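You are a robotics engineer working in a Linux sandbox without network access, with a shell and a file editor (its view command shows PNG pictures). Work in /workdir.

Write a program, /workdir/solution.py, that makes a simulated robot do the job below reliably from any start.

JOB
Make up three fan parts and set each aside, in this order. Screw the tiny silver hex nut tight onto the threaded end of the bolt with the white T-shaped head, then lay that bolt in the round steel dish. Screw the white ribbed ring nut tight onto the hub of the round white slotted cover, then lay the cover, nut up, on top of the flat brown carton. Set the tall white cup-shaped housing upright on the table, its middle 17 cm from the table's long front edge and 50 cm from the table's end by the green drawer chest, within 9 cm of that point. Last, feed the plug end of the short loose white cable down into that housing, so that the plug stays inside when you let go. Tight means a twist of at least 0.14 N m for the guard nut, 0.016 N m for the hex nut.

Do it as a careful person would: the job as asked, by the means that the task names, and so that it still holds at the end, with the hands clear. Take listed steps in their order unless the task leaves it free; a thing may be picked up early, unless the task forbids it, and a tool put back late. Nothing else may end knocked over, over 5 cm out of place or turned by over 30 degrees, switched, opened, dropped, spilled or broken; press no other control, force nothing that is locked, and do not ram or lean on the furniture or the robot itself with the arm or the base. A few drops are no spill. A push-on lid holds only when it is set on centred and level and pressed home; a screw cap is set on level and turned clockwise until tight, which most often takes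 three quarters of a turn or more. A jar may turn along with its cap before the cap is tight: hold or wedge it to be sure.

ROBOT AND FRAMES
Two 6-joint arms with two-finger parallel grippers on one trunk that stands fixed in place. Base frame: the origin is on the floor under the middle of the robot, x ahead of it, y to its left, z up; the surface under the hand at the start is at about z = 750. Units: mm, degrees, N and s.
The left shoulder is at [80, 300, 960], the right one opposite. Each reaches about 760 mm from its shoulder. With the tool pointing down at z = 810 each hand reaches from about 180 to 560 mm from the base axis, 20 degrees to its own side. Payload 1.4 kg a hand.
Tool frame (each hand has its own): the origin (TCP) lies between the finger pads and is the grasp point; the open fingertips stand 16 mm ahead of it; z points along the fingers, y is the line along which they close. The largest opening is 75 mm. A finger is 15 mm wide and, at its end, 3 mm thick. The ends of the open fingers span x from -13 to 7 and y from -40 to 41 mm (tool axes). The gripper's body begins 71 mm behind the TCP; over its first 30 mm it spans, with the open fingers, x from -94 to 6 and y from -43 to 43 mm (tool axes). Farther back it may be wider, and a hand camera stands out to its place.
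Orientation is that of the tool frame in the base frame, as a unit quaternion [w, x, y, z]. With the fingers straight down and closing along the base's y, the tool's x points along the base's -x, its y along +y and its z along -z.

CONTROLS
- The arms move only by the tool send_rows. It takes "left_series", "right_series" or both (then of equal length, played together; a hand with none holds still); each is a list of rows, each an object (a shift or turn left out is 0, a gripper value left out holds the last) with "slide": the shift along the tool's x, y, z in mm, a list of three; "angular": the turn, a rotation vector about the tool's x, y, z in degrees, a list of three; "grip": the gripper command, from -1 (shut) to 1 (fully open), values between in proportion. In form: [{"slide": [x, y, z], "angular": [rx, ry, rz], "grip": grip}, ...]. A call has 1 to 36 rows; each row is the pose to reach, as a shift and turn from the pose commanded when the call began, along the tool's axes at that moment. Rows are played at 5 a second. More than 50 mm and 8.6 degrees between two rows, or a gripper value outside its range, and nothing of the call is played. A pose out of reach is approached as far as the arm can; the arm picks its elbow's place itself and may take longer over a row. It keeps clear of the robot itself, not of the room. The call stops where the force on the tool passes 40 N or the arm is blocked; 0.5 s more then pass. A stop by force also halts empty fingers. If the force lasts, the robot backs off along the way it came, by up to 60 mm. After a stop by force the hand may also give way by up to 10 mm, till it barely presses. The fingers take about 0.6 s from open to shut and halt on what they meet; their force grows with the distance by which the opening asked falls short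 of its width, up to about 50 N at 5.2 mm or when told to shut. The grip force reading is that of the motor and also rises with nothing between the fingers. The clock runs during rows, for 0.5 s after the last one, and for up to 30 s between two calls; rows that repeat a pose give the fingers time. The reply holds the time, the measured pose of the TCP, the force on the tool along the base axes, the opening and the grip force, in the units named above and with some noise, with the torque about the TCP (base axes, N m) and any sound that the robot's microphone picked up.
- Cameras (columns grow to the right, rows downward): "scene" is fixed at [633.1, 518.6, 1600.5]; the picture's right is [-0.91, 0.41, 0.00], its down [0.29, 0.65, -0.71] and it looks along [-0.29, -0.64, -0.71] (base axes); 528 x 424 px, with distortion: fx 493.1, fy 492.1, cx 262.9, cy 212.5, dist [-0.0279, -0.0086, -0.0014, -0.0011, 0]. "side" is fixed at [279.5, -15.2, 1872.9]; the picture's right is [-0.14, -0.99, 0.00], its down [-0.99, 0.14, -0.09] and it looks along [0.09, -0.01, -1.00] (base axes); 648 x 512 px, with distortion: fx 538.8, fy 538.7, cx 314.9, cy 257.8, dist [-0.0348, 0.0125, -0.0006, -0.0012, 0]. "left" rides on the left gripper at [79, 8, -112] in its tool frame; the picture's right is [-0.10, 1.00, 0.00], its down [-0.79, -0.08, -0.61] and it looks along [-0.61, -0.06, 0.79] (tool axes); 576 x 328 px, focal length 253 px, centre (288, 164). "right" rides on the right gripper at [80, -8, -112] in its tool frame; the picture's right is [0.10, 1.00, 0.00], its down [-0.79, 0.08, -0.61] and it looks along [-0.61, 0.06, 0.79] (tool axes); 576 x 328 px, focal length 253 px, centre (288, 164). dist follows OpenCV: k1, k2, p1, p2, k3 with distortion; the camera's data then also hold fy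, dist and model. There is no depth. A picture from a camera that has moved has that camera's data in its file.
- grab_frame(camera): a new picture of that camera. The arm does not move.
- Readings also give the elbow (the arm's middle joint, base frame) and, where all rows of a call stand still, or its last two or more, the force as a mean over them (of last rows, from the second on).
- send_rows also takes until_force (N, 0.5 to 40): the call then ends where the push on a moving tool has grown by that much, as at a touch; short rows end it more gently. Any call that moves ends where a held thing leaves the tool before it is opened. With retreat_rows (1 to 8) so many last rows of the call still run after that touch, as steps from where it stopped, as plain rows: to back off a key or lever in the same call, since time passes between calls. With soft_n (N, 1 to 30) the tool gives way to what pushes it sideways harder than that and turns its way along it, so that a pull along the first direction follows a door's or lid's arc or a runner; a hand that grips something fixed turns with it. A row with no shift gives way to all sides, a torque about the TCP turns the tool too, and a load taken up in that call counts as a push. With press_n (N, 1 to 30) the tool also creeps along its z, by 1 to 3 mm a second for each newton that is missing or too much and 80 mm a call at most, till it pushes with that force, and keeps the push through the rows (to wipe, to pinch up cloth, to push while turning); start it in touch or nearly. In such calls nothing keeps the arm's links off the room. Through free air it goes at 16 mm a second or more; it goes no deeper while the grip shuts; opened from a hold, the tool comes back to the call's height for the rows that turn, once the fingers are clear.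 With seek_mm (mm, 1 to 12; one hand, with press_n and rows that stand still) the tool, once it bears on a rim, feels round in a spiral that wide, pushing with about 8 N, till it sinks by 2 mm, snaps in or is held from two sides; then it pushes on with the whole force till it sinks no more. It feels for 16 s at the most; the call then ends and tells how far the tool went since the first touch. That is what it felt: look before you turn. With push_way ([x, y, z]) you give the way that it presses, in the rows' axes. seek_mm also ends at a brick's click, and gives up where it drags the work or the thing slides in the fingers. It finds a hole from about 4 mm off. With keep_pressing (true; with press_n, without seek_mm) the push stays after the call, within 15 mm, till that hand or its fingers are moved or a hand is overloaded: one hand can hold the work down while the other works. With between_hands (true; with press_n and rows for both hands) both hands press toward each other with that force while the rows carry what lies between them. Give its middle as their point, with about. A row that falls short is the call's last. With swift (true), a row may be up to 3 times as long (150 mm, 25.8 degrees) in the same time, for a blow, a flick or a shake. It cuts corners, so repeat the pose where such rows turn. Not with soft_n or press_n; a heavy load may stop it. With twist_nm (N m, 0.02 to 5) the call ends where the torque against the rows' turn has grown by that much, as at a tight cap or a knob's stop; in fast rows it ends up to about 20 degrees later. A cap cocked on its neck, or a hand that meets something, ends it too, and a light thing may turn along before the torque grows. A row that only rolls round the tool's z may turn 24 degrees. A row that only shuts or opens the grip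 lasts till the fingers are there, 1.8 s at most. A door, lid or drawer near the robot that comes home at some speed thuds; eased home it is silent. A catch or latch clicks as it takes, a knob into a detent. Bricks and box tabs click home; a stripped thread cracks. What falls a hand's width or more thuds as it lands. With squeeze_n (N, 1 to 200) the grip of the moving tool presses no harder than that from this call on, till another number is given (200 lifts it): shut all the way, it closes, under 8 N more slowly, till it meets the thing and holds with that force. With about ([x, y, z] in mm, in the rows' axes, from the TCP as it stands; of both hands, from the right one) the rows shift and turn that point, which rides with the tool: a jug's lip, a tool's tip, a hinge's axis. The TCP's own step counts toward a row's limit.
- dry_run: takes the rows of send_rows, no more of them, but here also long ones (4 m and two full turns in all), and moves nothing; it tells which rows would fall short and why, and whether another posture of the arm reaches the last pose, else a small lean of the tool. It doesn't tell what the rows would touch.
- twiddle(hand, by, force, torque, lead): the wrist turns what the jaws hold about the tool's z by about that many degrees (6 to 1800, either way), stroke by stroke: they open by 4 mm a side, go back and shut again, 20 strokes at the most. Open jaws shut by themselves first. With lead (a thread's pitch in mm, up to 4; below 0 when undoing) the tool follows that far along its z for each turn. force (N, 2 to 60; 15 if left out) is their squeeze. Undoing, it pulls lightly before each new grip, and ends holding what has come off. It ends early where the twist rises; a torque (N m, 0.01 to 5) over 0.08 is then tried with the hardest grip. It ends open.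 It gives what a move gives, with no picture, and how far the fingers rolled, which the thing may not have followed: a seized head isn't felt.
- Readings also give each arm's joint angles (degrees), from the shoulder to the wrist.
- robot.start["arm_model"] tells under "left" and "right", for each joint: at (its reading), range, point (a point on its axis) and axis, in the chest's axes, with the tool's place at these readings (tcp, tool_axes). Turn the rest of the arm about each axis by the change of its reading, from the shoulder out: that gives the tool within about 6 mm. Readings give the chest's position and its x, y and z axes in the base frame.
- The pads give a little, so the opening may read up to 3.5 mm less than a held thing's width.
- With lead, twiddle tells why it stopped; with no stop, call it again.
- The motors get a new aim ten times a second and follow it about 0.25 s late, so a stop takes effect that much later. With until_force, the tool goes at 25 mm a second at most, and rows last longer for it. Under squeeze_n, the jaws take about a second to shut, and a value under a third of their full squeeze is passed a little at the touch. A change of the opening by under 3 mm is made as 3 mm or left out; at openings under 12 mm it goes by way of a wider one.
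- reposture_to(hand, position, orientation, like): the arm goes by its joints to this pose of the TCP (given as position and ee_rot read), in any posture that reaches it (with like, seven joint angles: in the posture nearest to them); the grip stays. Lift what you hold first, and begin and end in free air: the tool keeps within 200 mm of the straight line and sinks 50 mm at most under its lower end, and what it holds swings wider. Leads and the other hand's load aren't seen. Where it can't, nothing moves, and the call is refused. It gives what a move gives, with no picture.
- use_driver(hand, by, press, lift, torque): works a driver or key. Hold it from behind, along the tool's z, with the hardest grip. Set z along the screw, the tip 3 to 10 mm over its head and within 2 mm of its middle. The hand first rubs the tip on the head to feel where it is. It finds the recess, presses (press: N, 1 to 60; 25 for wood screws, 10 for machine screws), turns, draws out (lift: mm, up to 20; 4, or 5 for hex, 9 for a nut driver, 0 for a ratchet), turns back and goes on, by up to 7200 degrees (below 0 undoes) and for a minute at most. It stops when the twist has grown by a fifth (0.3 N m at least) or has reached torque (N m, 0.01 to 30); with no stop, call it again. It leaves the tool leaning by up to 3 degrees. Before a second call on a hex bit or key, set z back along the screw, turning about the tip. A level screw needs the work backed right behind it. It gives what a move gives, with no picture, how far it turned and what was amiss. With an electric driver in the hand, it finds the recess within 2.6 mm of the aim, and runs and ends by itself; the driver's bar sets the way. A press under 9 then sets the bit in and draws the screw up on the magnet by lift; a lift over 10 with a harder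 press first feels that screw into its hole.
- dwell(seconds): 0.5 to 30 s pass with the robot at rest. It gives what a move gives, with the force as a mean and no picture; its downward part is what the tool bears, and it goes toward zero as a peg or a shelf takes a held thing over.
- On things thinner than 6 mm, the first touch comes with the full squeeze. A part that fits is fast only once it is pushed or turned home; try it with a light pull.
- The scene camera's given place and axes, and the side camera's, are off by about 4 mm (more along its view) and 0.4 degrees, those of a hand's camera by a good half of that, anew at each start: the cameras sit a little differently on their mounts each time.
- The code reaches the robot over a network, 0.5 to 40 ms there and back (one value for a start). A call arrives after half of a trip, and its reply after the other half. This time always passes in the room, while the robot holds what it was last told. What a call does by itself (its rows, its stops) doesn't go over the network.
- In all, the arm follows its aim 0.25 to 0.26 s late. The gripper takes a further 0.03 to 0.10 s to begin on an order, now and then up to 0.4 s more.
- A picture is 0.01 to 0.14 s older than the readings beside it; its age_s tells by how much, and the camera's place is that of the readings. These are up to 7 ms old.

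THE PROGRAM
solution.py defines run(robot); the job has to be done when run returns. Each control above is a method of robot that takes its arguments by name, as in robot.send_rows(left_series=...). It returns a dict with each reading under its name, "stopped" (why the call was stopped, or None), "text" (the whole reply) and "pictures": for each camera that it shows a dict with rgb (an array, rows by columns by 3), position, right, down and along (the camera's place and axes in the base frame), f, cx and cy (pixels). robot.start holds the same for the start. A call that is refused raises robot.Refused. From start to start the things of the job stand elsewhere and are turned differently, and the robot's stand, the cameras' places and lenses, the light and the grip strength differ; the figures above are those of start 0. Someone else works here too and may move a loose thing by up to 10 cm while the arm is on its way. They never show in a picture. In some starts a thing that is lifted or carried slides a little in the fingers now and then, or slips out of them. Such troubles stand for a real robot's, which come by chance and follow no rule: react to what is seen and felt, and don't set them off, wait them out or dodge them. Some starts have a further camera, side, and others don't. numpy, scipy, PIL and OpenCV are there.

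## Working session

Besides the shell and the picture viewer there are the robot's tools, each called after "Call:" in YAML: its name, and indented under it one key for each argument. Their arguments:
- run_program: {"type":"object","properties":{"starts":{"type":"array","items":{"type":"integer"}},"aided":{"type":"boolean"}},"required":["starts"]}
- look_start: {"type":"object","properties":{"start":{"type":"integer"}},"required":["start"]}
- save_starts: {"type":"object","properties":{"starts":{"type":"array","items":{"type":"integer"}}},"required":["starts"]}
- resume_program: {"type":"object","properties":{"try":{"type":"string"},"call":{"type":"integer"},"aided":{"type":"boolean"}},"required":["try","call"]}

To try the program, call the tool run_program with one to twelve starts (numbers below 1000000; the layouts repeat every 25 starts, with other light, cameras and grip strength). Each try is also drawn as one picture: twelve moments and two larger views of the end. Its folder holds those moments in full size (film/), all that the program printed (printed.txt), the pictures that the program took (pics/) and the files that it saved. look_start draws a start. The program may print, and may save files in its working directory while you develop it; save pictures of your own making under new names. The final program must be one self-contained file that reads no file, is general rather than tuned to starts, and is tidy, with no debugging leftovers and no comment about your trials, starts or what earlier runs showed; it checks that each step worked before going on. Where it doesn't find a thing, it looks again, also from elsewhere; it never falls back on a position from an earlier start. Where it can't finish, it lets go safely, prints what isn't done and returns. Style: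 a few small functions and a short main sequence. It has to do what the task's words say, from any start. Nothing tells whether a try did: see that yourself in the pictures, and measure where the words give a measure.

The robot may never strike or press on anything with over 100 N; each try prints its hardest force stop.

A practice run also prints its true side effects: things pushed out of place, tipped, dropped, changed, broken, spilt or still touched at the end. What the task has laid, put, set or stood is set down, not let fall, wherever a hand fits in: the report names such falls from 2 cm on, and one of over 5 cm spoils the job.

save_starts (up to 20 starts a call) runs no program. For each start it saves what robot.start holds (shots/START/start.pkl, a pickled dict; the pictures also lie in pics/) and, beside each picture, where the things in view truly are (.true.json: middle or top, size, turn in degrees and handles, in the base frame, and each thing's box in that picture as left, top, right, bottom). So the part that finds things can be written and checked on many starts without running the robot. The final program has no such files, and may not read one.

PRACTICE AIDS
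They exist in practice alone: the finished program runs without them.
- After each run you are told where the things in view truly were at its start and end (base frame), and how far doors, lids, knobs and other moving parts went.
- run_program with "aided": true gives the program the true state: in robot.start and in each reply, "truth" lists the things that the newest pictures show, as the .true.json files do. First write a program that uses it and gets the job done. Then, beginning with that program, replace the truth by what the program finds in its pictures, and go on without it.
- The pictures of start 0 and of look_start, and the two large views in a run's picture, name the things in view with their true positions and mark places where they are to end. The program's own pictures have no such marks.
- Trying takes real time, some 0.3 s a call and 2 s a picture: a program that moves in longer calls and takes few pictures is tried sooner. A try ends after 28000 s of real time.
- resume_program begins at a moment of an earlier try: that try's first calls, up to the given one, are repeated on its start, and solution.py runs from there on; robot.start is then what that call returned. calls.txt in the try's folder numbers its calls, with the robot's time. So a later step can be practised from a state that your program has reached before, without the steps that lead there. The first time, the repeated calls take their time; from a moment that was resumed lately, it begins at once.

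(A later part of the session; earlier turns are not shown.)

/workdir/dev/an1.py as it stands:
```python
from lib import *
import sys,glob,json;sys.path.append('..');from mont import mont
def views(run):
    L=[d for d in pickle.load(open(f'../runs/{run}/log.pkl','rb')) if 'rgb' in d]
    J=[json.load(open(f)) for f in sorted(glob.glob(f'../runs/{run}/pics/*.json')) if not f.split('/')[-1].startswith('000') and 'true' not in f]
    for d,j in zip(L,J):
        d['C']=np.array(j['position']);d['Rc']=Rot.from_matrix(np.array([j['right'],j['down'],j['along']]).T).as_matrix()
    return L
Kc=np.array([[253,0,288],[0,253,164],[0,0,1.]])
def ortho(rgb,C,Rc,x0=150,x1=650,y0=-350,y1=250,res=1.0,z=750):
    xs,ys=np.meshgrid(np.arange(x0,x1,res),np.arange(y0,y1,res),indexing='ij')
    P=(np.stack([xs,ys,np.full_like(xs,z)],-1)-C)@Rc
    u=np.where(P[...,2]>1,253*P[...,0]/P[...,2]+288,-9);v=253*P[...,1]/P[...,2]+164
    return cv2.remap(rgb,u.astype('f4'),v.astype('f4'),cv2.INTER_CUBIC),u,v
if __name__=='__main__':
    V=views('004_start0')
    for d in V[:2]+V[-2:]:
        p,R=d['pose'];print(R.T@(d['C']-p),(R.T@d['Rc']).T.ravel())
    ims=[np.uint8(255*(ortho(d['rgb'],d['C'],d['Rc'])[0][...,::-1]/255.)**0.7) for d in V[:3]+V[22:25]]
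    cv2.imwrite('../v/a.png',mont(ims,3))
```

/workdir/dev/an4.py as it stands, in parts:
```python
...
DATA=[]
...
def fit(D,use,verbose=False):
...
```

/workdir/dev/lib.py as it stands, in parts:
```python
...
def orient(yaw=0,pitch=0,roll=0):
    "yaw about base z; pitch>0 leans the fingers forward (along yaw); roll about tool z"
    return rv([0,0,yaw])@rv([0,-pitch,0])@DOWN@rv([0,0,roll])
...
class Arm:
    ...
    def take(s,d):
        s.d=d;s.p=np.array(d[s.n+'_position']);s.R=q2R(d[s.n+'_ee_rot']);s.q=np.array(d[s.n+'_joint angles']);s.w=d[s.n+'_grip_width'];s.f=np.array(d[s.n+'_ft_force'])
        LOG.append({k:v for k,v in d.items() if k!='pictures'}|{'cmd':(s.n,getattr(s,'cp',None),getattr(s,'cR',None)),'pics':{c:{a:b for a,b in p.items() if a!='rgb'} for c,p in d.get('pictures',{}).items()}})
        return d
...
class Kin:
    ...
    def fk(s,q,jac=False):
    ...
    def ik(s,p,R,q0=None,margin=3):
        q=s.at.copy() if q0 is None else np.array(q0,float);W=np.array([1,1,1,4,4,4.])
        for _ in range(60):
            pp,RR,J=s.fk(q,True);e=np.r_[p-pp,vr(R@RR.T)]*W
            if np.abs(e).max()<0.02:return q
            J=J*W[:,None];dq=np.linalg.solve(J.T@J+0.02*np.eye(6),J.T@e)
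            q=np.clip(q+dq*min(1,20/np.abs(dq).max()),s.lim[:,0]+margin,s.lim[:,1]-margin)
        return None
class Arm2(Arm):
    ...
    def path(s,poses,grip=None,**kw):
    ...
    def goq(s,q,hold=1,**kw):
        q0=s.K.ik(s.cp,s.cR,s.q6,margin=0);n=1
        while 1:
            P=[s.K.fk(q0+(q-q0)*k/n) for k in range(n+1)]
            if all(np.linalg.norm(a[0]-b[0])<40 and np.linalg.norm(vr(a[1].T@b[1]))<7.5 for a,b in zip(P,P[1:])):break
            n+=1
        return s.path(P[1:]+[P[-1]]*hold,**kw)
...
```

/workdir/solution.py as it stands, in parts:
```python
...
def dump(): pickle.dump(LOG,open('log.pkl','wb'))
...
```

```bash
cd /workdir/dev && python3 -c "
from an4 import *
for D in DATA:
    r,F=fit(D,[])
    V=D[1]
    for h in ['right','left']:
        k=[i for i,d in enumerate(V) if d['hand']==h]
        print(h,'median',np.median(r[k],0),'mad',1.48*np.median(np.abs(r[k]-np.median(r[k],0)),0))
    if '2' in D[0][4:]:
        print(np.round(np.linalg.norm(r[:,:3],axis=1)))
for D in DATA[::2]:
    fit(D,['off','base'],1);fit(D,['off','base','tool'],1);fit(D,['off','base','back'],1);fit(D,['off','base','grav'],1);
"
```

```text
004_start0 [] rms [ 4.79 13.05  5.9   3.53  3.31  1.48] gauge [ 9.85  1.8  -0.3   0.48]
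right median [  4.91 -13.67  -5.9   -4.26   3.5    1.53] mad [5.13 6.48 4.41 1.79 0.43 0.2 ]
left median [ 1.62 12.43 -2.27  2.29  3.14 -1.42] mad [1.89 3.5  3.42 0.81 0.49 0.24]
004_start2 [] rms [ 7.07 13.89  8.06  2.15  3.16  4.27] gauge [ 4.1  17.19 -2.53 -2.25]
right median [ 5.34 11.98 -9.66 -1.1   4.   -5.94] mad [7.54 6.68 3.36 0.81 1.26 0.33]
left median [ 4.96 14.29 -5.79 -2.73 -2.07 -1.05] mad [3.46 4.68 5.55 0.24 0.47 0.25]
[20. 18. 19. 16. 14. 14. 12. 18. 16. 21. 14. 13. 19. 14. 17. 18. 19. 16. 19. 24. 16. 24. 12. 12. 22. 11. 12. 20. 18. 17. 18. 19. 18. 19. 22. 21. 18. 20. 13.
 17. 18. 18. 18. 13.]
004_start5 [] rms [2.17 6.91 2.78 2.01 1.8  2.77] gauge [-0.45  1.95  0.09 -0.17]
right median [-1.31 -0.13 -1.38 -0.58 -0.96 -2.16] mad [1.86 0.82 1.07 0.38 0.33 0.2 ]
left median [ 1.34  8.98 -1.88  2.62  2.19  3.31] mad [1.65 2.29 2.7  1.25 1.2  0.25]
004_start0 ['off', 'base'] rms [0.78 0.97 0.56 0.25 0.3  0.17] gauge [10.63  1.73 -0.04  0.49]
    ('left', 'off') [ 6.74 -0.21  1.03  3.03 -0.94 -0.68]
    ('left', 'base') [18.85  5.43  2.31  0.49 -0.19  6.28]
    ('right', 'off') [22.48  0.02  1.8   4.5   0.11 -1.96]
    ('right', 'base') [ 26.56   4.22  -7.08  -0.11  -1.51 -22.53]
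004_start0 ['off', 'base', 'tool'] rms [0.53 0.71 0.43 0.18 0.18 0.16] gauge [10.44  1.68 -0.04  1.03]
    ('left', 'off') [-10.22  -0.1    1.07   3.14  -0.88 -11.8 ]
    ('left', 'base') [ 18.18   3.42  -0.45   0.42  -0.29 -10.5 ]
    ('left', 'tool') [  0.26  -7.8   -3.88   0.29  -0.22 -10.95]
    ('right', 'off') [22.74 -0.03  1.36  4.51  0.5   3.33]
    ('right', 'base') [ 25.12   2.83  -5.57  -0.21  -1.1  -22.65]
    ('right', 'tool') [ 1.14 -3.19 -0.01 -0.34  0.19 -5.18]
004_start0 ['off', 'base', 'back'] rms [0.69 0.85 0.52 0.22 0.27 0.12] gauge [10.66  1.74 -0.04  0.41]
    ('left', 'off') [ 3.28  0.36  0.55  3.26 -0.93 -0.73]
    ('left', 'base') [17.94  5.61  1.64  0.26 -0.39  2.87]
    ('left', 'back') [-0.1  -0.03  0.01 -0.09 -0.1  -0.05]
    ('right', 'off') [ 5.93  0.63  1.23  4.71  0.14 -1.96]
    ('right', 'base') [25.35  3.55 -7.63 -0.15 -1.67 -5.97]
    ('right', 'back') [-0.14 -0.07  0.01 -0.08 -0.08 -0.03]
004_start0 ['off', 'base', 'grav'] rms [0.77 0.91 0.56 0.2  0.24 0.14] gauge [10.65  1.73 -0.04  0.43]
    ('left', 'off') [-17.96   0.07   0.91   3.61  -0.87  -0.75]
    ('left', 'base') [ 18.2    4.98  -0.46   0.21  -0.36 -18.36]
    ('left', 'grav') [ 0.   -0.1   0.64 -2.88 -1.99  0.54]
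    ('right', 'off') [11.48 -0.21  1.97  5.07  0.14 -1.97]
    ('right', 'base') [ 26.06   4.01  -8.98  -0.4   -1.28 -11.53]
    ('right', 'grav') [ 0.    0.03  0.78 -2.77  1.12 -6.53]
004_start5 ['off', 'base'] rms [2.18 1.42 0.62 0.14 0.19 0.18] gauge [ 0.18  2.02  1.48 -1.01]
    ('left', 'off') [ 0.42 -0.24  0.01  3.06  1.47  5.29]
    ('left', 'base') [11.22  4.21 -3.75  0.22 -0.2  -0.29]
    ('right', 'off') [51.04 -0.04  0.43 -0.67  1.13  0.87]
    ('right', 'base') [ -0.42   1.1   -3.35   0.07  -0.21 -50.79]
004_start5 ['off', 'base', 'tool'] rms [0.66 0.78 0.44 0.11 0.15 0.15] gauge [ 0.1   2.    1.48 -0.82]
    ('left', 'off') [-6.91 -0.26  0.47  2.43  1.41  8.57]
    ('left', 'base') [11.54  1.6  -1.6   0.28 -0.01 -7.4 ]
    ('left', 'tool') [ 1.78  6.19 -1.49 -0.15 -0.09  3.4 ]
    ('right', 'off') [ 6.23 -0.07  0.34 -0.58  0.85 -1.4 ]
    ('right', 'base') [-1.44 -0.34  0.45 -0.2  -0.35 -5.98]
    ('right', 'tool') [-1.69  0.98  3.93  0.1  -0.03  2.35]
004_start5 ['off', 'base', 'back'] rms [1.97 1.17 0.54 0.13 0.15 0.13] gauge [ 0.24  2.03  1.48 -1.16]
    ('left', 'off') [17.13  0.05 -0.48  3.16  1.32  5.31]
    ('left', 'base') [10.18  5.53 -3.74  0.35 -0.25 16.41]
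    ('left', 'back') [-0.2  -0.01  0.04 -0.01 -0.02 -0.01]
    ('right', 'off') [34.5   0.14  0.32 -0.77  1.09  0.91]
    ('right', 'base') [ -0.91   0.44  -2.82  -0.01  -0.21 -34.23]
    ('right', 'back') [-0.17 -0.1  -0.18 -0.16 -0.02 -0.05]
004_start5 ['off', 'base', 'grav'] rms [1.94 1.28 0.5  0.2  0.2  0.16] gauge [ 0.18  2.02  1.48 -1.02]
    ('left', 'off') [17.47 -1.97 -0.64  3.5   1.74  5.33]
    ('left', 'base') [11.53  4.01 -6.33  0.45  0.19 16.7 ]
    ('left', 'grav') [ 0.   -0.74 -0.6  -0.89  3.41  0.79]
    ('right', 'off') [51.94 -1.2   1.14  0.02  1.17  0.86]
    ('right', 'base') [  1.23   2.61  -7.62   0.61  -0.4  -51.7 ]
    ('right', 'grav') [ 0.   -0.89  1.02 -2.44 -2.07 -2.6 ]
```

```bash
cd /workdir/dev
cat > e3.py <<'E'
def run(robot):
    A=Arm2(robot,'right');K=A.K
    out=open('out.txt','w')
    def qq():return K.ik(A.p,A.R,A.q6,margin=0)
    def rep(tag,p,R):print(tag,A.d['time'],A.p-p,qq()-K.ik(p,R,A.q6),A.f,A.d['right_moment'],file=out)
    def quat(R):
        x,y,z,w=Rot.from_matrix(R).as_quat();return [w,x,y,z]
    for p,R in [([330,-80,830],orient(0,0)),([420,-60,840],orient(60,0)),([300,-120,830],orient(-30,0))]:
        p=np.array(p,float);qt=K.ik(p,R)
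        A.goq(qt,hold=0);rep('arrive',p,R)
        A.take(robot.dwell(seconds=0.5));rep('dwell',p,R)
        A.take(robot.dwell(seconds=1));rep('dwell',p,R)
        qc=qt.copy()
        for k in range(6):
            qc+=qt-qq();A.path([K.fk(qc)]*2);rep('int',p,R)
        print('cmd-q',qc-qq(),file=out)
        A.goq(qt+[3,-3,-3,3,3,5]);A.goq(qt);rep('arrive',p,R)
        for rep_ in range(2):
            d=np.array([1,1,1,1,1,1.])*1.5
            qc=qt.copy() if rep_==0 else qc+qt-qq()
            A.path([K.fk(qc+d*(1-k/16)*(-1)**k) for k in range(17)]);rep('dither1',p,R)
        A.goq(qt+[3,-3,-3,3,3,5]);A.goq(qt);rep('arrive',p,R)
        for rep_ in range(2):
            qc=qt.copy() if rep_==0 else qc+qt-qq()
            A.path([K.fk(qc+d*(1-(k//2)/12)*(-1)**(k//2)) for k in range(25)]);rep('dither2',p,R)
        d=robot.reposture_to(hand='right',position=list(p),orientation=quat(R));A.take(d);A.cp,A.cR=p,R;rep('repost',p,R)
        qc=qt.copy()
        for j in range(14):
            qc+=0.15;A.path([K.fk(qc)]);rep('creep',*K.fk(qc))
        for j in range(14):
            qc-=0.15;A.path([K.fk(qc)]);rep('back',*K.fk(qc))
    print(d['text'][-300:],file=out)
E
cat lib.py e3.py > ../solution.py
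```

```text
(no output)
```

Call:
run_program:
  starts: [0]

```text
start 0: the program crashed; ended at 12 s after 12 calls; force stops 0; side effects: none; picture: runs/005_start0/film.png
truly, at the start (base frame, mm): wing bolt middle [310.0, 41.0, 755.0], turned 0.0 degrees; steel screw dish top [570.0, 0.0, 751.0], turned -90.0 degrees; front cover middle [343.0, -184.0, 765.0], turned -136.0 degrees; flat carton middle [350.0, 190.0, 775.0], turned 0.0 degrees; motor cowl middle [546.0, -222.0, 831.0], turned -150.0 degrees; table's front leaf top [310.0, -30.0, 750.0], turned -90.0 degrees; cable plug middle [387.0, -392.0, 753.0], turned 80.0 degrees; white cable middle [393.0, -294.0, 752.0]; insulating tape middle [490.0, 310.0, 759.0], turned -90.0 degrees; pliers middle [301.0, 362.0, 758.0], turned 0.0 degrees; paint brush middle [560.0, 405.0, 757.0], turned 7.0 degrees; crank wheel middle [309.0, -532.0, 785.0], turned to 0.0 degrees (shut 0.0, open 360.0); hex nut middle [310.0, -70.0, 753.0], turned -90.0 degrees; guard nut middle [390.0, -50.0, 757.0], turned -90.0 degrees; fan motor middle [313.0, -573.0, 789.0], turned -90.0 degrees; swing knob middle [617.0, -489.0, 758.0], turned -113.0 degrees
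truly, at the end (base frame, mm): wing bolt middle [310.0, 41.0, 755.0], turned 0.0 degrees; steel screw dish top [570.0, 0.0, 751.0], turned -90.0 degrees; front cover middle [343.0, -184.0, 765.0], turned -136.0 degrees; flat carton middle [350.0, 190.0, 775.0], turned 0.0 degrees; motor cowl middle [533.0, -218.0, 831.0], turned 175.0 degrees; table's front leaf top [310.0, -30.0, 750.0], turned -90.0 degrees; cable plug middle [387.0, -392.0, 753.0], turned 80.0 degrees; hex nut middle [310.0, -70.0, 753.0], turned -90.0 degrees; guard nut middle [390.0, -50.0, 757.0], turned -90.0 degrees; insulating tape middle [490.0, 310.0, 759.0], turned -90.0 degrees; pliers middle [301.0, 362.0, 758.0], turned 0.0 degrees; white cable middle [393.0, -294.0, 752.0]; paint brush middle [560.0, 405.0, 757.0], turned 7.0 degrees; steel screw dish middle [570.0, 0.0, 760.0], turned -90.0 degrees; fan propeller middle [714.0, 248.0, 776.0], turned -50.0 degrees; swing link middle [728.0, -4.0, 751.0], turned -65.0 degrees
truly, parts that move: crank wheel turns from 0 (shut) to 360 (open) degrees: 0 at the start, 0 to 0 on the way, 0 at the end
Traceback (most recent call last):
  File "solution.py", line 103, in run
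    A.path([K.fk(qc+d*(1-k/16)*(-1)**k) for k in range(17)]);rep('dither1',p,R)
    ~~~~~~^^^^^^^^^^^^^^^^^^^^^^^^^^^^^^^^^^^^^^^^^^^^^^^^^^
  File "solution.py", line 69, in path
    d=s.r.send_rows(**{s.n+'_series':rows},**kw);s.cp,s.cR=part[-1];s.take(d)
Refused: row 2 steps farther than a row can; nothing moved
```

```bash
cd /workdir; d=$(ls -d runs/* | tail -1); head -90 $d/out.txt | cut -c1-120 | sed 's/  */ /g'
```

```text
arrive 1.9 [2.7 1.1 3.1] [-0.2 -0.37 -0.28 -0.06 -0.21 -0.08] [ 0. -0.7 2. ] [0.03, 0.04, 0.07]
dwell 3.0 [2.2 1.6 3.2] [-0.08 -0.39 -0.27 -0.05 -0.21 -0.08] [0.8 1. 1.5] [0.0, 0.08, 0.03]
dwell 4.5 [2.2 1.7 3.1] [-0.07 -0.37 -0.27 -0.06 -0.21 -0.07] [ 0.9 -0.7 1.1] [0.07, 0.09, 0.0]
int 5.4 [-0.5 0.1 -0.7] [-0.08 0.07 0.12 -0.13 -0.32 -0.08] [-1. -1.4 0.9] [0.06, 0.0, 0.0]
int 6.3 [ 0. -0.5 -0.7] [ 0.05 0.04 0.1 -0.1 0.25 0.05] [-1. -0.9 0.5] [0.04, 0.01, 0.03]
int 7.2 [-0.8 0. -0.7] [0.27 0.08 0.02 0.06 0.44 0.16] [-1.2 -0.9 0.6] [0.03, 0.0, 0.06]
int 8.1 [-0.5 -0.3 -0.6] [0.02 0.09 0.04 0.04 0.03 0.02] [-1.3 -1.2 0.6] [0.0, -0.02, -0.03]
int 9.0 [-0.4 -0.4 -0.6] [-0. 0.09 0.03 0.04 0.03 -0. ] [-2.1 -1.6 0.5] [0.01, -0.02, -0.03]
int 9.9 [-0.3 -0.3 -0.4] [ 0. 0.1 -0.03 0.09 0.03 0. ] [ 0.1 0. -0.8] [0.02, -0.02, -0.01]
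cmd-q [-0.18 -0.09 0. 0.04 -0.25 -0.07]
arrive 11.7 [3.2 0.4 5. ] [-0.08 -0.83 -0.12 -0.02 0.41 0.26] [-1.1 0.7 3.7] [-0.06, 0.02, -0.04]
```

```bash
cd /workdir/dev && sed -i 's/d=np.array(\[1,1,1,1,1,1.\])\*1.5/d=np.array([1,1,-1,1,1,1.])*1.0/; s/    for p,R in \[(\[330,-80,830\].*/    A.goj([330,-280,930],orient(0,0));A.goj([330,-80,930],orient(0,0))\n    for p,R in [([330,-80,830],orient(0,0)),([420,-20,840],orient(60,0))]:/' e3.py && cat lib.py e3.py > ../solution.py
```

```text
(no output)
```

Call:
run_program:
  starts: [0]
  aided: true

```text
start 0: the program ran to its end; ended at 109 s after 94 calls; force stops 0; side effects: none; picture: runs/006_start0/film.png
truly, at the start (base frame, mm): wing bolt middle [310.0, 41.0, 755.0], turned 0.0 degrees; steel screw dish top [570.0, 0.0, 751.0], turned -90.0 degrees; front cover middle [343.0, -184.0, 765.0], turned -136.0 degrees; flat carton middle [350.0, 190.0, 775.0], turned 0.0 degrees; motor cowl middle [546.0, -222.0, 831.0], turned -150.0 degrees; table's front leaf top [310.0, -30.0, 750.0], turned -90.0 degrees; cable plug middle [387.0, -392.0, 753.0], turned 80.0 degrees; white cable middle [393.0, -294.0, 752.0]; insulating tape middle [490.0, 310.0, 759.0], turned -90.0 degrees; pliers middle [301.0, 362.0, 758.0], turned 0.0 degrees; paint brush middle [560.0, 405.0, 757.0], turned 7.0 degrees; crank wheel middle [309.0, -532.0, 785.0], turned to 0.0 degrees (shut 0.0, open 360.0); hex nut middle [310.0, -70.0, 753.0], turned -90.0 degrees; guard nut middle [390.0, -50.0, 757.0], turned -90.0 degrees; fan motor middle [313.0, -573.0, 789.0], turned -90.0 degrees; swing knob middle [617.0, -489.0, 758.0], turned -113.0 degrees
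truly, at the end (base frame, mm): wing bolt middle [310.0, 41.0, 755.0], turned 0.0 degrees; steel screw dish top [570.0, 0.0, 751.0], turned -90.0 degrees; front cover middle [343.0, -184.0, 765.0], turned -136.0 degrees; flat carton middle [350.0, 190.0, 775.0], turned 0.0 degrees; motor cowl middle [546.0, -222.0, 831.0], turned -150.0 degrees; table's front leaf top [310.0, -30.0, 750.0], turned -90.0 degrees; cable plug middle [387.0, -392.0, 753.0], turned 80.0 degrees; guard nut middle [390.0, -50.0, 757.0], turned -90.0 degrees; hex nut middle [310.0, -70.0, 753.0], turned -90.0 degrees; insulating tape middle [490.0, 310.0, 759.0], turned -90.0 degrees; steel screw dish middle [570.0, 0.0, 760.0], turned -90.0 degrees; pliers middle [301.0, 362.0, 758.0], turned 0.0 degrees; paint brush middle [560.0, 405.0, 757.0], turned 7.0 degrees; white cable middle [393.0, -294.0, 752.0]; swing link middle [728.0, -4.0, 751.0], turned -65.0 degrees; fan propeller middle [714.0, 248.0, 776.0], turned -50.0 degrees
truly, parts that move: crank wheel turns from 0 (shut) to 360 (open) degrees: 0 at the start, 0 to 0 on the way, 0 at the end
```

```bash
cd /workdir; d=$(ls -d runs/* | tail -1); cat $d/out.txt | sed 's/  */ /g' | cut -d']' -f1-2 | head -90
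```

```text
arrive 4.3 [2. 4.6 5.6] [ 0.14 -0.53 -0.65 0.21 -0.58 0.14
dwell 5.3 [2. 4.4 5.6] [ 0.11 -0.55 -0.61 0.19 -0.58 0.12
dwell 6.8 [1.9 4.3 5.5] [ 0.11 -0.57 -0.56 0.16 -0.58 0.12
int 7.8 [-1.6 -0.1 -1.6] [ 0.26 0.07 0.3 -0.17 0.28 0.14
int 8.7 [-2. -1.6 -1.8] [0.01 0.1 0.37 0.01 0.08 0.01
int 9.6 [-0.3 -1.3 -1.5] [-0.07 0.29 -0.04 0.13 0.15 -0.07
int 10.4 [ 0.3 -0.4 -0.4] [ 0.01 0.15 -0.14 0.12 0.19 0.01
int 11.4 [ 1.5 0.1 -0.8] [-0.11 0.1 0. -0.35 0.04 0. 
int 12.3 [-1.7 -1.8 -1.8] [-0.04 0.13 0.32 0.03 0.08 -0.04
cmd-q [-0.17 -0.26 -0.26 0.07 -0.25 -0.18]
arrive 14.1 [3.5 2.1 5.6] [ 0.17 -0.81 -0.35 -0. 0.54 0.39
dither1 18.0 [ 0.5 0. -0.3] [-0.04 0.11 -0.1 -0.01 -0. -0.04
dither1 21.9 [ 0. 0.2 -1.2] [ 0.09 0.11 0.1 -0.24 0.16 0.09
arrive 23.7 [2.4 1.7 4.5] [ 0.19 -0.84 -0. -0.22 0.48 0.41
dither2 29.2 [-0.4 -0.9 -2. ] [-0.02 0.23 0.16 -0.17 0.12 -0.02
dither2 34.7 [-0.3 0.5 1.1] [-0.04 -0.03 -0.19 0.27 -0.32 -0.15
repost 35.4 [0.1 0.7 0.8] [-0.07 -0.06 -0.08 0.04 -0.35 -0.07
creep 36.1 [1.28 1.23 1.32] [-0.15 -0.1 -0.18 -0.11 -0.47 -0.27
creep 36.8 [1.46 0.77 2.12] [-0.18 -0.21 -0.22 0.04 -0.38 -0.3 
creep 37.5 [2.64 1.32 3. ] [-0.19 -0.32 -0.33 -0.06 -0.34 -0.42
creep 38.2 [2.22 0.79 2.87] [-0.23 -0.5 -0.03 -0.25 -0.34 -0.45
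creep 39.0 [2.19 0.87 3.02] [-0.21 -0.54 -0.01 -0.22 -0.26 -0.09
creep 39.7 [2.87 1.55 3.85] [-0.25 -0.7 -0.01 -0.34 -0.39 -0.13
creep 40.4 [1.64 0.75 3.57] [-0.24 -0.64 0.02 -0.09 -0.41 -0.23
creep 41.1 [2.41 1.56 4.17] [-0.2 -0.78 0.01 -0.26 -0.38 -0.18
creep 41.8 [0.38 0.88 3.86] [-0.09 -0.67 0.03 0.14 -0.39 -0.18
creep 42.5 [1.35 1.62 4.43] [-0.08 -0.79 -0.01 -0.02 -0.37 -0.16
creep 43.2 [1.41 1.86 3.98] [ 0.01 -0.78 0.05 -0.17 -0.23 -0.17
creep 43.9 [1.77 1.62 3.52] [-0.06 -0.75 0.11 -0.31 -0.25 -0.23
creep 44.6 [0.33 0.58 3.24] [-0.18 -0.63 0.13 0.02 -0.51 -0.34
creep 45.3 [1.59 1.86 3.15] [-0.16 -0.49 -0.14 -0.07 -0.56 -0.32
back 46.0 [-0.07 0.88 2.14] [-0.06 -0.34 -0.02 0.1 -0.41 -0.21
back 46.7 [-0.53 0.12 0.82] [-0.07 -0.25 0.2 -0.08 -0.3 -0.11
back 47.4 [-0.29 -0.24 1.18] [-0.05 -0.14 -0.05 0.25 -0.09 0.02
back 48.1 [-0.75 0.12 -0.07] [ 0.13 -0. 0.04 0.06 0.08 0.08
back 48.8 [-2.42 -0.82 -1.14] [0.22 0.14 0.18 0.23 0.23 0.29
back 49.5 [-3.09 -2.24 -2.13] [0.04 0.19 0.42 0.18 0.12 0.21
back 50.2 [-4.06 -2.25 -3.23] [0.23 0.46 0.32 0.38 0.34 0.4 
back 50.9 [-4.83 -1.95 -3.95] [0.2 0.55 0.4 0.31 0.04 0.35
back 51.6 [-4.91 -2.53 -4.88] [0.21 0.59 0.55 0.15 0.22 0.36
back 52.3 [-5.48 -2.81 -5.03] [0.3 0.63 0.53 0.32 0.41 0.56
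back 53.0 [-5.16 -1.98 -5.5 ] [0.31 0.66 0.57 0.09 0.3 0.68
back 53.7 [-3.64 -1.23 -4.78] [0.41 0.73 0.18 0.19 0.52 0.31
back 54.4 [-3.32 -1.37 -5.28] [0.24 0.83 0.17 0.12 0.28 0.25
back 55.1 [-3.6 -2. -5.8] [0.25 0.78 0.37 0.01 0.44 0.37
arrive 57.4 [ 1.3 -1.3 2.6] [-0.19 -0.81 0.86 -0.6 0.21 0.38
dwell 58.4 [ 1.3 -0.8 3.1] [-0.14 -0.71 0.56 -0.4 0.21 0.37
dwell 59.9 [ 1.1 -0.9 2.8] [-0.13 -0.78 0.76 -0.53 0.21 0.38
int 60.8 [ 1. -0.4 0.2] [-0.08 0.76 -1.42 1.02 0.06 -0.18
int 61.7 [-0.3 -0.5 -4.8] [-0.04 0.98 -0.66 0.35 -0.11 -0.3 
int 62.6 [-2. -0.7 -6. ] [ 0.06 0.49 0.55 -0.36 -0.12 -0.05
int 63.5 [-1. -0.9 -1. ] [-0.01 -0.12 0.49 -0.14 -0.04 -0.11
int 64.4 [-0.3 -0.4 0.4] [ 0. -0.37 0.59 -0.33 0.02 -0.1 
int 65.3 [-0.2 0. 0.5] [-0. -0.45 0.7 -0.49 -0.07 -0.1 
cmd-q [ 0.21 -0.52 -0.98 0.45 0.06 0.46]
arrive 67.3 [0.8 2. 7.7] [ 0.23 -0.99 -0.01 0.02 0.41 0.48
dither1 71.2 [0. 0.1 1.1] [-0.01 -0.39 0.45 -0.3 -0.07 -0.11
dither1 75.1 [ 0. -0.4 -1.6] [-0.02 0.51 -0.54 0.38 0.06 -0.02
arrive 77.3 [1.7 1.5 9.8] [ 0.14 -1.08 -0.32 0.32 0.42 0.23
dither2 82.8 [-0.1 -0.9 -0.5] [-0.08 -0.05 0.22 -0.06 -0.02 -0.08
dither2 88.3 [1.5 2.2 4.2] [ 0.12 -0.04 -0.96 0.43 0.1 0.02
repost 89.1 [0.4 0.1 0.5] [-0.01 -0.05 -0.03 -0.03 0.02 -0.02
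creep 90.0 [ 1.1 -1.02 1.74] [-0.24 -0.15 -0.15 0.19 -0.21 -0.24
creep 90.9 [1.2 0.07 1.66] [-0.13 -0.16 -0.13 -0. -0.17 -0.23
creep 91.6 [ 1.69 -0.24 3.46] [-0.21 -0.48 0.01 -0.03 -0.25 -0.47
creep 92.3 [1.39 0.26 4.65] [-0.14 -0.6 -0.04 0.07 -0.24 -0.39
creep 93.0 [2.38 1.48 5.03] [-0.17 -0.58 -0.24 -0.08 -0.41 -0.42
creep 93.7 [0.97 0.41 4.29] [-0.14 -0.51 -0.13 0.16 -0.27 -0.03
creep 94.4 [2.56 1.14 5.63] [-0.25 -0.47 -0.58 0.24 -0.44 -0.14
creep 95.1 [1.05 0.19 3.66] [-0.17 -0.4 -0.17 0.18 -0.3 -0.14
creep 96.0 [1.44 0.64 3.37] [-0.24 -0.18 -0.55 0.34 -0.54 -0.21
creep 96.9 [0.72 0.51 1.46] [-0.09 -0.16 -0.11 -0.01 -0.23 -0.1 
creep 97.6 [-0.39 -0.62 1.35] [-0.11 -0.32 0.29 0.04 -0.29 -0.27
creep 98.3 [-0.51 -0.44 -1.29] [-0.16 -0.19 0.62 -0.43 -0.54 -0.42
creep 99.0 [-0.43 -0.14 0.36] [-0.12 -0.23 0.31 -0.12 -0.44 -0.26
creep 99.7 [1.15 0.06 0.39] [-0.19 -0.39 0.51 -0.56 -0.37 -0.47
back 100.4 [0.27 0.46 2.76] [-0.02 -0.3 -0.13 0.21 -0.18 -0.3 
back 101.1 [-0.21 -0.24 1.81] [-0.02 -0.23 0.02 0.19 -0.09 -0.16
back 101.8 [-0.89 -0.02 0.85] [ 0.07 -0.17 0.16 0.09 0.02 0.09
back 102.5 [-1.58 -0.69 0.06] [0.13 0.02 0.05 0.33 0.2 0.14
back 103.2 [-1.16 0.84 -1.43] [ 0.24 0.17 0.06 -0.09 0.26 0.4 
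back 103.9 [-1.75 0.19 -3.94] [ 0.22 0.22 0.56 -0.47 0.24 0.37
back 104.6 [-2.34 -0.76 -3.37] [ 0.21 0.3 0.37 -0.04 0.31 0.35
back 105.3 [-2.53 -0.89 -2.41] [ 0.23 0.47 -0.14 0.5 0.4 0.47
back 106.0 [-2.42 0.58 -1.77] [ 0.33 0.38 -0.19 0.34 0.34 0.61
back 106.7 [-2.41 -0.04 -3.35] [ 0.3 0.6 -0.2 0.34 0.43 0.58
back 107.4 [-2.91 -1.04 -4.84] [0.32 0.54 0.28 0.1 0.53 0.18
back 108.1 [-3.7 -1.53 -6.44] [0.28 0.68 0.43 0.1 0.37 0.13
back 108.8 [-3.5 -0.82 -6.66] [0.23 0.79 0.23 0.1 0.15 0.33
back 109.5 [-2.29 -0.19 -4.9 ] [0.25 0.65 0.03 0.08 0.33 0.41
```

```bash
cd /workdir/dev
cat > core.py <<'E'
import cv2
import numpy as np
from scipy.optimize import least_squares
from scipy.spatial.transform import Rotation

TABLE = 750.0
UP = np.array([0.0, 0.0, 1.0])
JOINTS = [0, 1, 3, 4, 5, 6]


class Trouble(Exception):
    """A step did not work out."""


# ---------------------------------------------------------------- poses

def turn(degrees):
    return cv2.Rodrigues(np.radians(np.asarray(degrees, float)))[0]


def turn_vector(matrix):
    return Rotation.from_matrix(matrix).as_rotvec(degrees=True)


def pose(position=(0, 0, 0), axes=np.eye(3)):
    matrix = np.eye(4)
    matrix[:3, :3], matrix[:3, 3] = axes, position
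    return matrix


def small_pose(six):
    return pose(six[:3], turn(six[3:]))


def apply(frame, points):
    return np.asarray(points, float) @ frame[:3, :3].T + frame[:3, 3]


def gap(goal, now):
    """Shift (mm) and turn (degrees) from one pose to another, in base axes."""
    return np.r_[goal[:3, 3] - now[:3, 3], turn_vector(goal[:3, :3] @ now[:3, :3].T)]


def shifted(frame, by):
    return pose(by) @ frame


def heading(degrees):
    return np.array([np.cos(np.radians(degrees)), np.sin(np.radians(degrees)), 0.0])


def bearing(vector):
    return np.degrees(np.arctan2(vector[1], vector[0]))


def downward(yaw, ahead=0.0, aside=0.0):
    """Tool axes with the camera looking along yaw and the fingers leaning ahead and to the left."""
    return turn([0, 0, yaw]) @ turn([aside, -ahead, 0]) @ np.diag([-1.0, 1.0, -1.0])


inverse, norm = np.linalg.inv, np.linalg.norm


# ---------------------------------------------------------------- arms

class Arm:
    """One arm: its kinematics as read, their measured errors, and its moves (in true poses)."""

    # joint zeros, joint sag, base shift and tilt, tool shift and tilt
    ERROR_SPREAD = np.array([1, 1.5, 2, 4, 3, 4, .01, 1, 1, 2, 2, 1, 15, 15, 10, .4, .4, .01, 4, 4, 4, .4, .4, .01])
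    WIGGLE = np.array([1, 1, -1, 1, 1, 1.0])

    def __init__(self, robot, name):
        self.robot, self.name, self.side = robot, name, 1 if name == "left" else -1
        model, chest = robot.start["arm_model"][name], np.array(robot.start["chest position"])
        self.zero, self.limits, self.axes = (np.array(model[key])[JOINTS] for key in ("at", "range", "axis"))
        self.axes /= norm(self.axes, axis=1, keepdims=True)
        self.points = np.array(model["point"])[JOINTS] + chest
        self.home = pose(model["tcp"] + chest, Rotation.from_matrix(np.transpose(model["tool_axes"])).as_matrix())
        self.errors = np.zeros(len(self.ERROR_SPREAD))
        self.fixes = []
        self.note(robot.start)
        self.aim = self.reading
        self.given_mount = inverse(self.reading) @ camera_pose(robot.start["pictures"][name])
        self.mount = self.given_mount

    def chain(self, angles):
        """The tool's pose, and each joint's axis and a point on it."""
        frame, axes, points = np.eye(4), [], []
        for axis, point, angle in zip(self.axes, self.points, angles - self.zero):
            axes.append(frame[:3, :3] @ axis)
            points.append(apply(frame, point))
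            spin = turn(axis * angle)
            frame = frame @ pose(point - spin @ point, spin)
        return frame @ self.home, np.array(axes), np.array(points)

    def true_pose(self, angles, errors=None):
        zeros, sag, base, tool = np.split(self.errors if errors is None else errors, 4)
        frame, axes, points = self.chain(angles)
        lever = np.cross(axes, apply(frame, [-35, 0, -120]) - points)[:, 2] / 300
        foot = pose(self.points[0])
        return foot @ small_pose(base) @ inverse(foot) @ self.chain(angles + zeros + sag * lever)[0] @ small_pose(tool)

    def solve(self, goal, seed=None, margin=4.0, as_read=False):
        """Joint angles for a pose, or None where it is out of reach."""
        angles, weights = np.array(self.angles if seed is None else seed), np.array([1, 1, 1, 4, 4, 4.0])
        for _ in range(40):
            frame, axes, points = self.chain(angles)
            miss = gap(goal, frame if as_read else self.true_pose(angles)) * weights
            if abs(miss).max() < 0.03:
                return angles
            rates = np.c_[np.radians(np.cross(axes, frame[:3, 3] - points)), axes].T * weights[:, None]
            step = np.linalg.solve(rates.T @ rates + 0.02 * np.eye(6), rates.T @ miss)
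            angles = np.clip(angles + step * min(1, 25 / abs(step).max()), *(self.limits + [margin, -margin]).T)
        return None

    def note(self, reply):
        w, x, y, z = reply[self.name + "_ee_rot"]
        self.reading = pose(reply[self.name + "_position"], Rotation.from_quat([x, y, z, w]).as_matrix())
        self.angles = np.array(reply[self.name + "_joint angles"])[JOINTS]
        self.angles = self.angles_at(self.reading)
        self.opening, self.force = reply[self.name + "_grip_width"], np.array(reply[self.name + "_ft_force"])
        self.reply = reply

    def angles_at(self, reading):
        angles = self.solve(reading, margin=-5, as_read=True)
        return self.angles if angles is None else angles

    @property
    def tool(self):
        return self.true_pose(self.angles)

    def play(self, postures, openings=None, **options):
        """Send the joints through these postures, one a row. Returns why it stopped early, if it did."""
        for first in range(0, len(postures), 36):
            aims = [self.chain(angles)[0] for angles in postures[first:first + 36]]
            steps = [inverse(self.aim) @ aim for aim in aims]
            rows = [{"slide": s[:3, 3].tolist(), "angular": turn_vector(s[:3, :3]).tolist()} for s in steps]
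            if openings is not None:
                for row, opening in zip(rows, np.broadcast_to(openings, len(postures))[first:]):
                    row["grip"] = float(np.clip(opening / 37.5 - 1, -1, 1))
            self.note(self.robot.send_rows(**{self.name + "_series": rows}, **options))
            self.aim = self.reading if self.reply["stopped"] else aims[-1]
            if self.reply["stopped"]:
                return self.reply["stopped"]
        return None

    def between(self, start, end, pace=40.0):
        """Postures along a joint move, each within a row's reach of the one before."""
        count = 1
        while True:
            postures = np.linspace(start, end, count + 1)
            frames = [self.chain(angles)[0] for angles in postures]
            steps = np.array([gap(a, b) for a, b in zip(frames, frames[1:])])
            excess = max(norm(steps[:, :3], axis=1).max() / pace, norm(steps[:, 3:], axis=1).max() / 8)
            if excess <= 1:
                return list(postures[1:])
            count = max(count + 1, int(count * excess))

    def wiggle(self, angles, size=1.0, rows=12):
        """A fading to and fro about a posture, which leaves the joints' friction at rest in its middle."""
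        return [angles + self.WIGGLE * size * (1 - k / rows) * (-1) ** k for k in range(rows + 1)]

    def swing(self, angles, opening=None):
        stop = self.play(self.between(self.angles_at(self.aim), angles) + [angles] * 2, opening)
        if stop:
            raise Trouble(f"the {self.name} arm was stopped: {stop}")

    def fit_errors(self):
        """Fit the errors to the camera poses that were measured, trusting the newest most."""
        def misfit(errors):
            misses = np.array([gap(seen, self.true_pose(angles, errors) @ self.mount) for angles, seen in self.fixes])
            misses[-1] *= 4
            return np.r_[(misses / [.7, .7, .7, .15, .15, .15]).ravel(), errors / self.ERROR_SPREAD]
        self.errors = least_squares(misfit, self.errors, x_scale=self.ERROR_SPREAD, max_nfev=4).x


# ---------------------------------------------------------------- pictures

def camera_pose(picture):
    axes = np.transpose([picture["right"], picture["down"], picture["along"]])
    return pose(picture["position"], Rotation.from_matrix(axes).as_matrix())


class View:
    """A picture of a hand camera, with the best known pose of that camera."""

    def __init__(self, arm):
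        picture = arm.robot.grab_frame(camera=arm.name)["pictures"][arm.name]
        self.arm, self.opening, self.rgb = arm, arm.opening, np.asarray(picture["rgb"], np.float32)
        self.focal, self.centre = picture["f"], np.array([picture["cx"], picture["cy"]]) - 0.5
        self.angles = arm.angles_at(camera_pose(picture) @ inverse(arm.given_mount))
        self.camera = arm.true_pose(self.angles) @ arm.mount
        self.grey = self.rgb.mean(2)

    def pixels(self, points, camera=None):
        local = apply(inverse(self.camera if camera is None else camera), points)
        return self.centre + self.focal * local[..., :2] / np.maximum(local[..., 2:], 1e-3)

    def ground(self, pixels, height=TABLE, camera=None):
        """Where the rays of these pixels meet a level plane."""
        camera = self.camera if camera is None else camera
        flat = (np.asarray(pixels) - self.centre) / self.focal
        rays = flat @ camera[:3, :2].T + camera[:3, 2]
        return camera[:3, 3] + rays * (height - camera[2, 3]) / rays[..., 2:]
E
cat > wrap.py <<'E'

# ---- development wrapper: record / replay
import pickle, os, time, zlib, sys
np.set_printoptions(precision=2, suppress=True, linewidth=170)
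class Rec:
    def __init__(s, robot, replay=None, upto=0):
        s.robot=robot; s.calls=[]; s.old=None; s.upto=upto; s.n=0
        s.Refused=getattr(robot,'Refused',Exception)
        if replay:
            s.start,s.old=pickle.load(open(replay,'rb'))
        else: s.start=robot.start
        s.last=s.start; s.truth={}
    def __getattr__(s,name):
        def call(**kw):
            if s.old is not None and s.n<s.upto:
                n,k,d=s.old[s.n]
                assert n==name,('replay diverged',s.n,n,name)
            else:
                if s.robot is None: raise SystemExit('end of replay')
                d=getattr(s.robot,name)(**kw)
            s.n+=1; s.calls.append((name,kw,d))
            if 'time' in d: s.last=d
            for t in d.get('truth',[]) or []: s.truth[t['name']]=t
            return d
        return call
    def save(s): pickle.dump((s.start,s.calls),open('rec.pkl','wb'))
OUT=None; REC=None
def log(*a):
    print(f'[{REC.n} {REC.last["time"]:.0f}s]',*a,file=OUT,flush=True)
def tr(name):
    t=REC.truth.get(name)
    return None if t is None else (t.get('centre',t.get('top')),t.get('yaw'),t.get('tilt'))
_main=run
def run(robot):
    global OUT,REC
    OUT=open('out.txt','w') if robot is not None else sys.stdout
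    REC=Rec(robot,*REPLAY)
    try: _main(REC)
    finally:
        if robot is not None: REC.save()
E
cat > build.py <<'E'
import sys
# build.py part1,part2 [run upto]
parts=sys.argv[1].split(',')
rep=(f'/workdir/runs/{sys.argv[2]}/rec.pkl',int(sys.argv[3])) if len(sys.argv)>2 else ()
src='\n\n'.join(open(f'/workdir/dev/{p}.py').read() for p in parts)+f'\nREPLAY={rep!r}\n'+open('/workdir/dev/wrap.py').read()
open('/workdir/solution.py','w').write(src)
E
cat > e4.py <<'E'
SURVEY=[(300,300,965,0,0,0),(250,330,965,-85,0,0),(330,130,965,-90,0,10),(260,110,965,-10,0,0),(340,160,965,60,0,-10),(430,140,965,10,15,-15),(420,330,965,-80,0,20),(200,150,965,-40,0,10)]
def run(robot):
    print(os.getcwd(),os.path.exists('/workdir/runs/006_start0/out.txt'),os.listdir('.'))
    L,R=Arm(robot,'left'),Arm(robot,'right')
    for A in (L,R):
        A.swing(A.solve(shifted(A.tool,[0,0,80])))
        A.swing(A.solve(pose([230,A.side*420,965],downward(A.side*30))))
    for A in (R,L):
        s=A.side
        for x,y,z,yaw,ah,asd in SURVEY:
            q=A.solve(pose([x,s*y,z],downward(s*yaw,ah,s*asd)))
            if q is None: log('unreach',x,y,z);continue
            A.swing(q);View(A);log(q)
        A.swing(A.solve(pose([230,A.side*420,965],downward(A.side*30))))
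    if abs(robot.start['truth'][0]['centre'][0]-310)>1 or abs(robot.start['truth'][0]['centre'][1]-41)>1: return
    R.swing(R.solve(pose([300,-80,960],downward(0))))
    L.swing(L.solve(pose([300,150,930],downward(-90,50))))
    for o in (75,10):
        R.swing(R.angles_at(R.aim),o);View(L);View(R)
    L.swing(L.solve(pose([300,20,900],downward(-90,50))));View(L)
    R.swing(R.solve(pose([300,-80,960],downward(90))));View(L);View(R)
    R.swing(R.solve(pose([300,-80,960],downward(-80))));View(L)
    robot.grab_frame(camera='scene');robot.grab_frame(camera='side')
    R.swing(R.solve(pose([480,-250,1000],downward(0,60))))
    for o in (75,50,25,0):
        R.swing(R.angles_at(R.aim),o);View(R);log(R.opening)
    L.swing(L.solve(pose([480,250,1000],downward(0,60))))
    for o in (75,50,25,0):
        L.swing(L.angles_at(L.aim),o);View(L);log(L.opening)
E
python3 - <<'E'
import pickle,types
exec(open('core.py').read());exec(open('e4.py').read())
np.set_printoptions(precision=1,suppress=True)
r=types.SimpleNamespace(start=pickle.load(open('../shots/0/start.pkl','rb')))
for n in('left','right'):
    A=Arm(r,n);s=A.side
    for x,y,z,yaw,ah,asd in SURVEY:print(A.solve(pose([x,s*y,z],downward(s*yaw,ah,s*asd))))
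    print(A.solve(shifted(A.tool,[0,0,80])),A.solve(pose([230,A.side*420,965],downward(A.side*30))))
L=Arm(r,'left');print(L.solve(pose([300,150,930],downward(-90,50))),L.solve(pose([300,20,900],downward(-90,50))),[A.solve(pose([300,-80,960],downward(y))) for y in(0,90,-80)])
E
```

```text
[ -0.    2.7 105.2  72.1  90.   -0. ]
[  4.1 -17.1 122.5  74.6  90.  -80.9]
[ 41.6   9.   99.   64.5  96.6 -48.9]
[39.1  9.1 98.2 72.7 90.  29.1]
[ 17.5   1.4 107.4  61.4  87.8  77.7]
[17.8 18.3 87.7 53.6 83.9 28.9]
[  4.2   3.9 107.3  49.4  94.8 -76.6]
[ 52.2  -3.3 111.8  73.6  99.8  12.4]
[-0.  24.4 78.2 76.8 90.3 -0.2] [-34.3  -4.2 112.1  72.2  90.   -4.3]
[  0.    2.7 105.2  72.1  90.    0. ]
[  4.1 -17.1 122.5  74.6  90.  -80.9]
[ 41.6   9.   99.   64.5  96.6 -48.8]
[39.1  9.1 98.1 72.7 90.  29.1]
[ 17.5   1.5 107.3  61.4  87.9  77.7]
[17.8 18.3 87.7 53.6 83.9 28.9]
[  4.3   3.9 107.2  49.5  94.8 -76.6]
[ 52.2  -3.3 111.8  73.6  99.8  12.4]
[ 0.2 24.3 78.7 77.  90.3 -0.3] [-34.3  -4.3 112.1  72.2  90.   -4.3]
[ 12.   -6.9 129.1  44.   41.5 -71.8] [ 37.    3.7 129.2  11.5  52.3 -40.5] [array([37.8, 19.3, 86.4, 74.2, 90. , 37.8]), array([ 47.7,  18.8,  87.2,  74. ,  90. , -42.3]), None]
```

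```bash
cd /workdir/dev && sed -i 's/\[300,20,900\]/[300,60,880]/; s/downward(-80))));View(L)/downward(-60))));View(L)/' e4.py && python3 build.py core,e4
```

```text
(no output)
```

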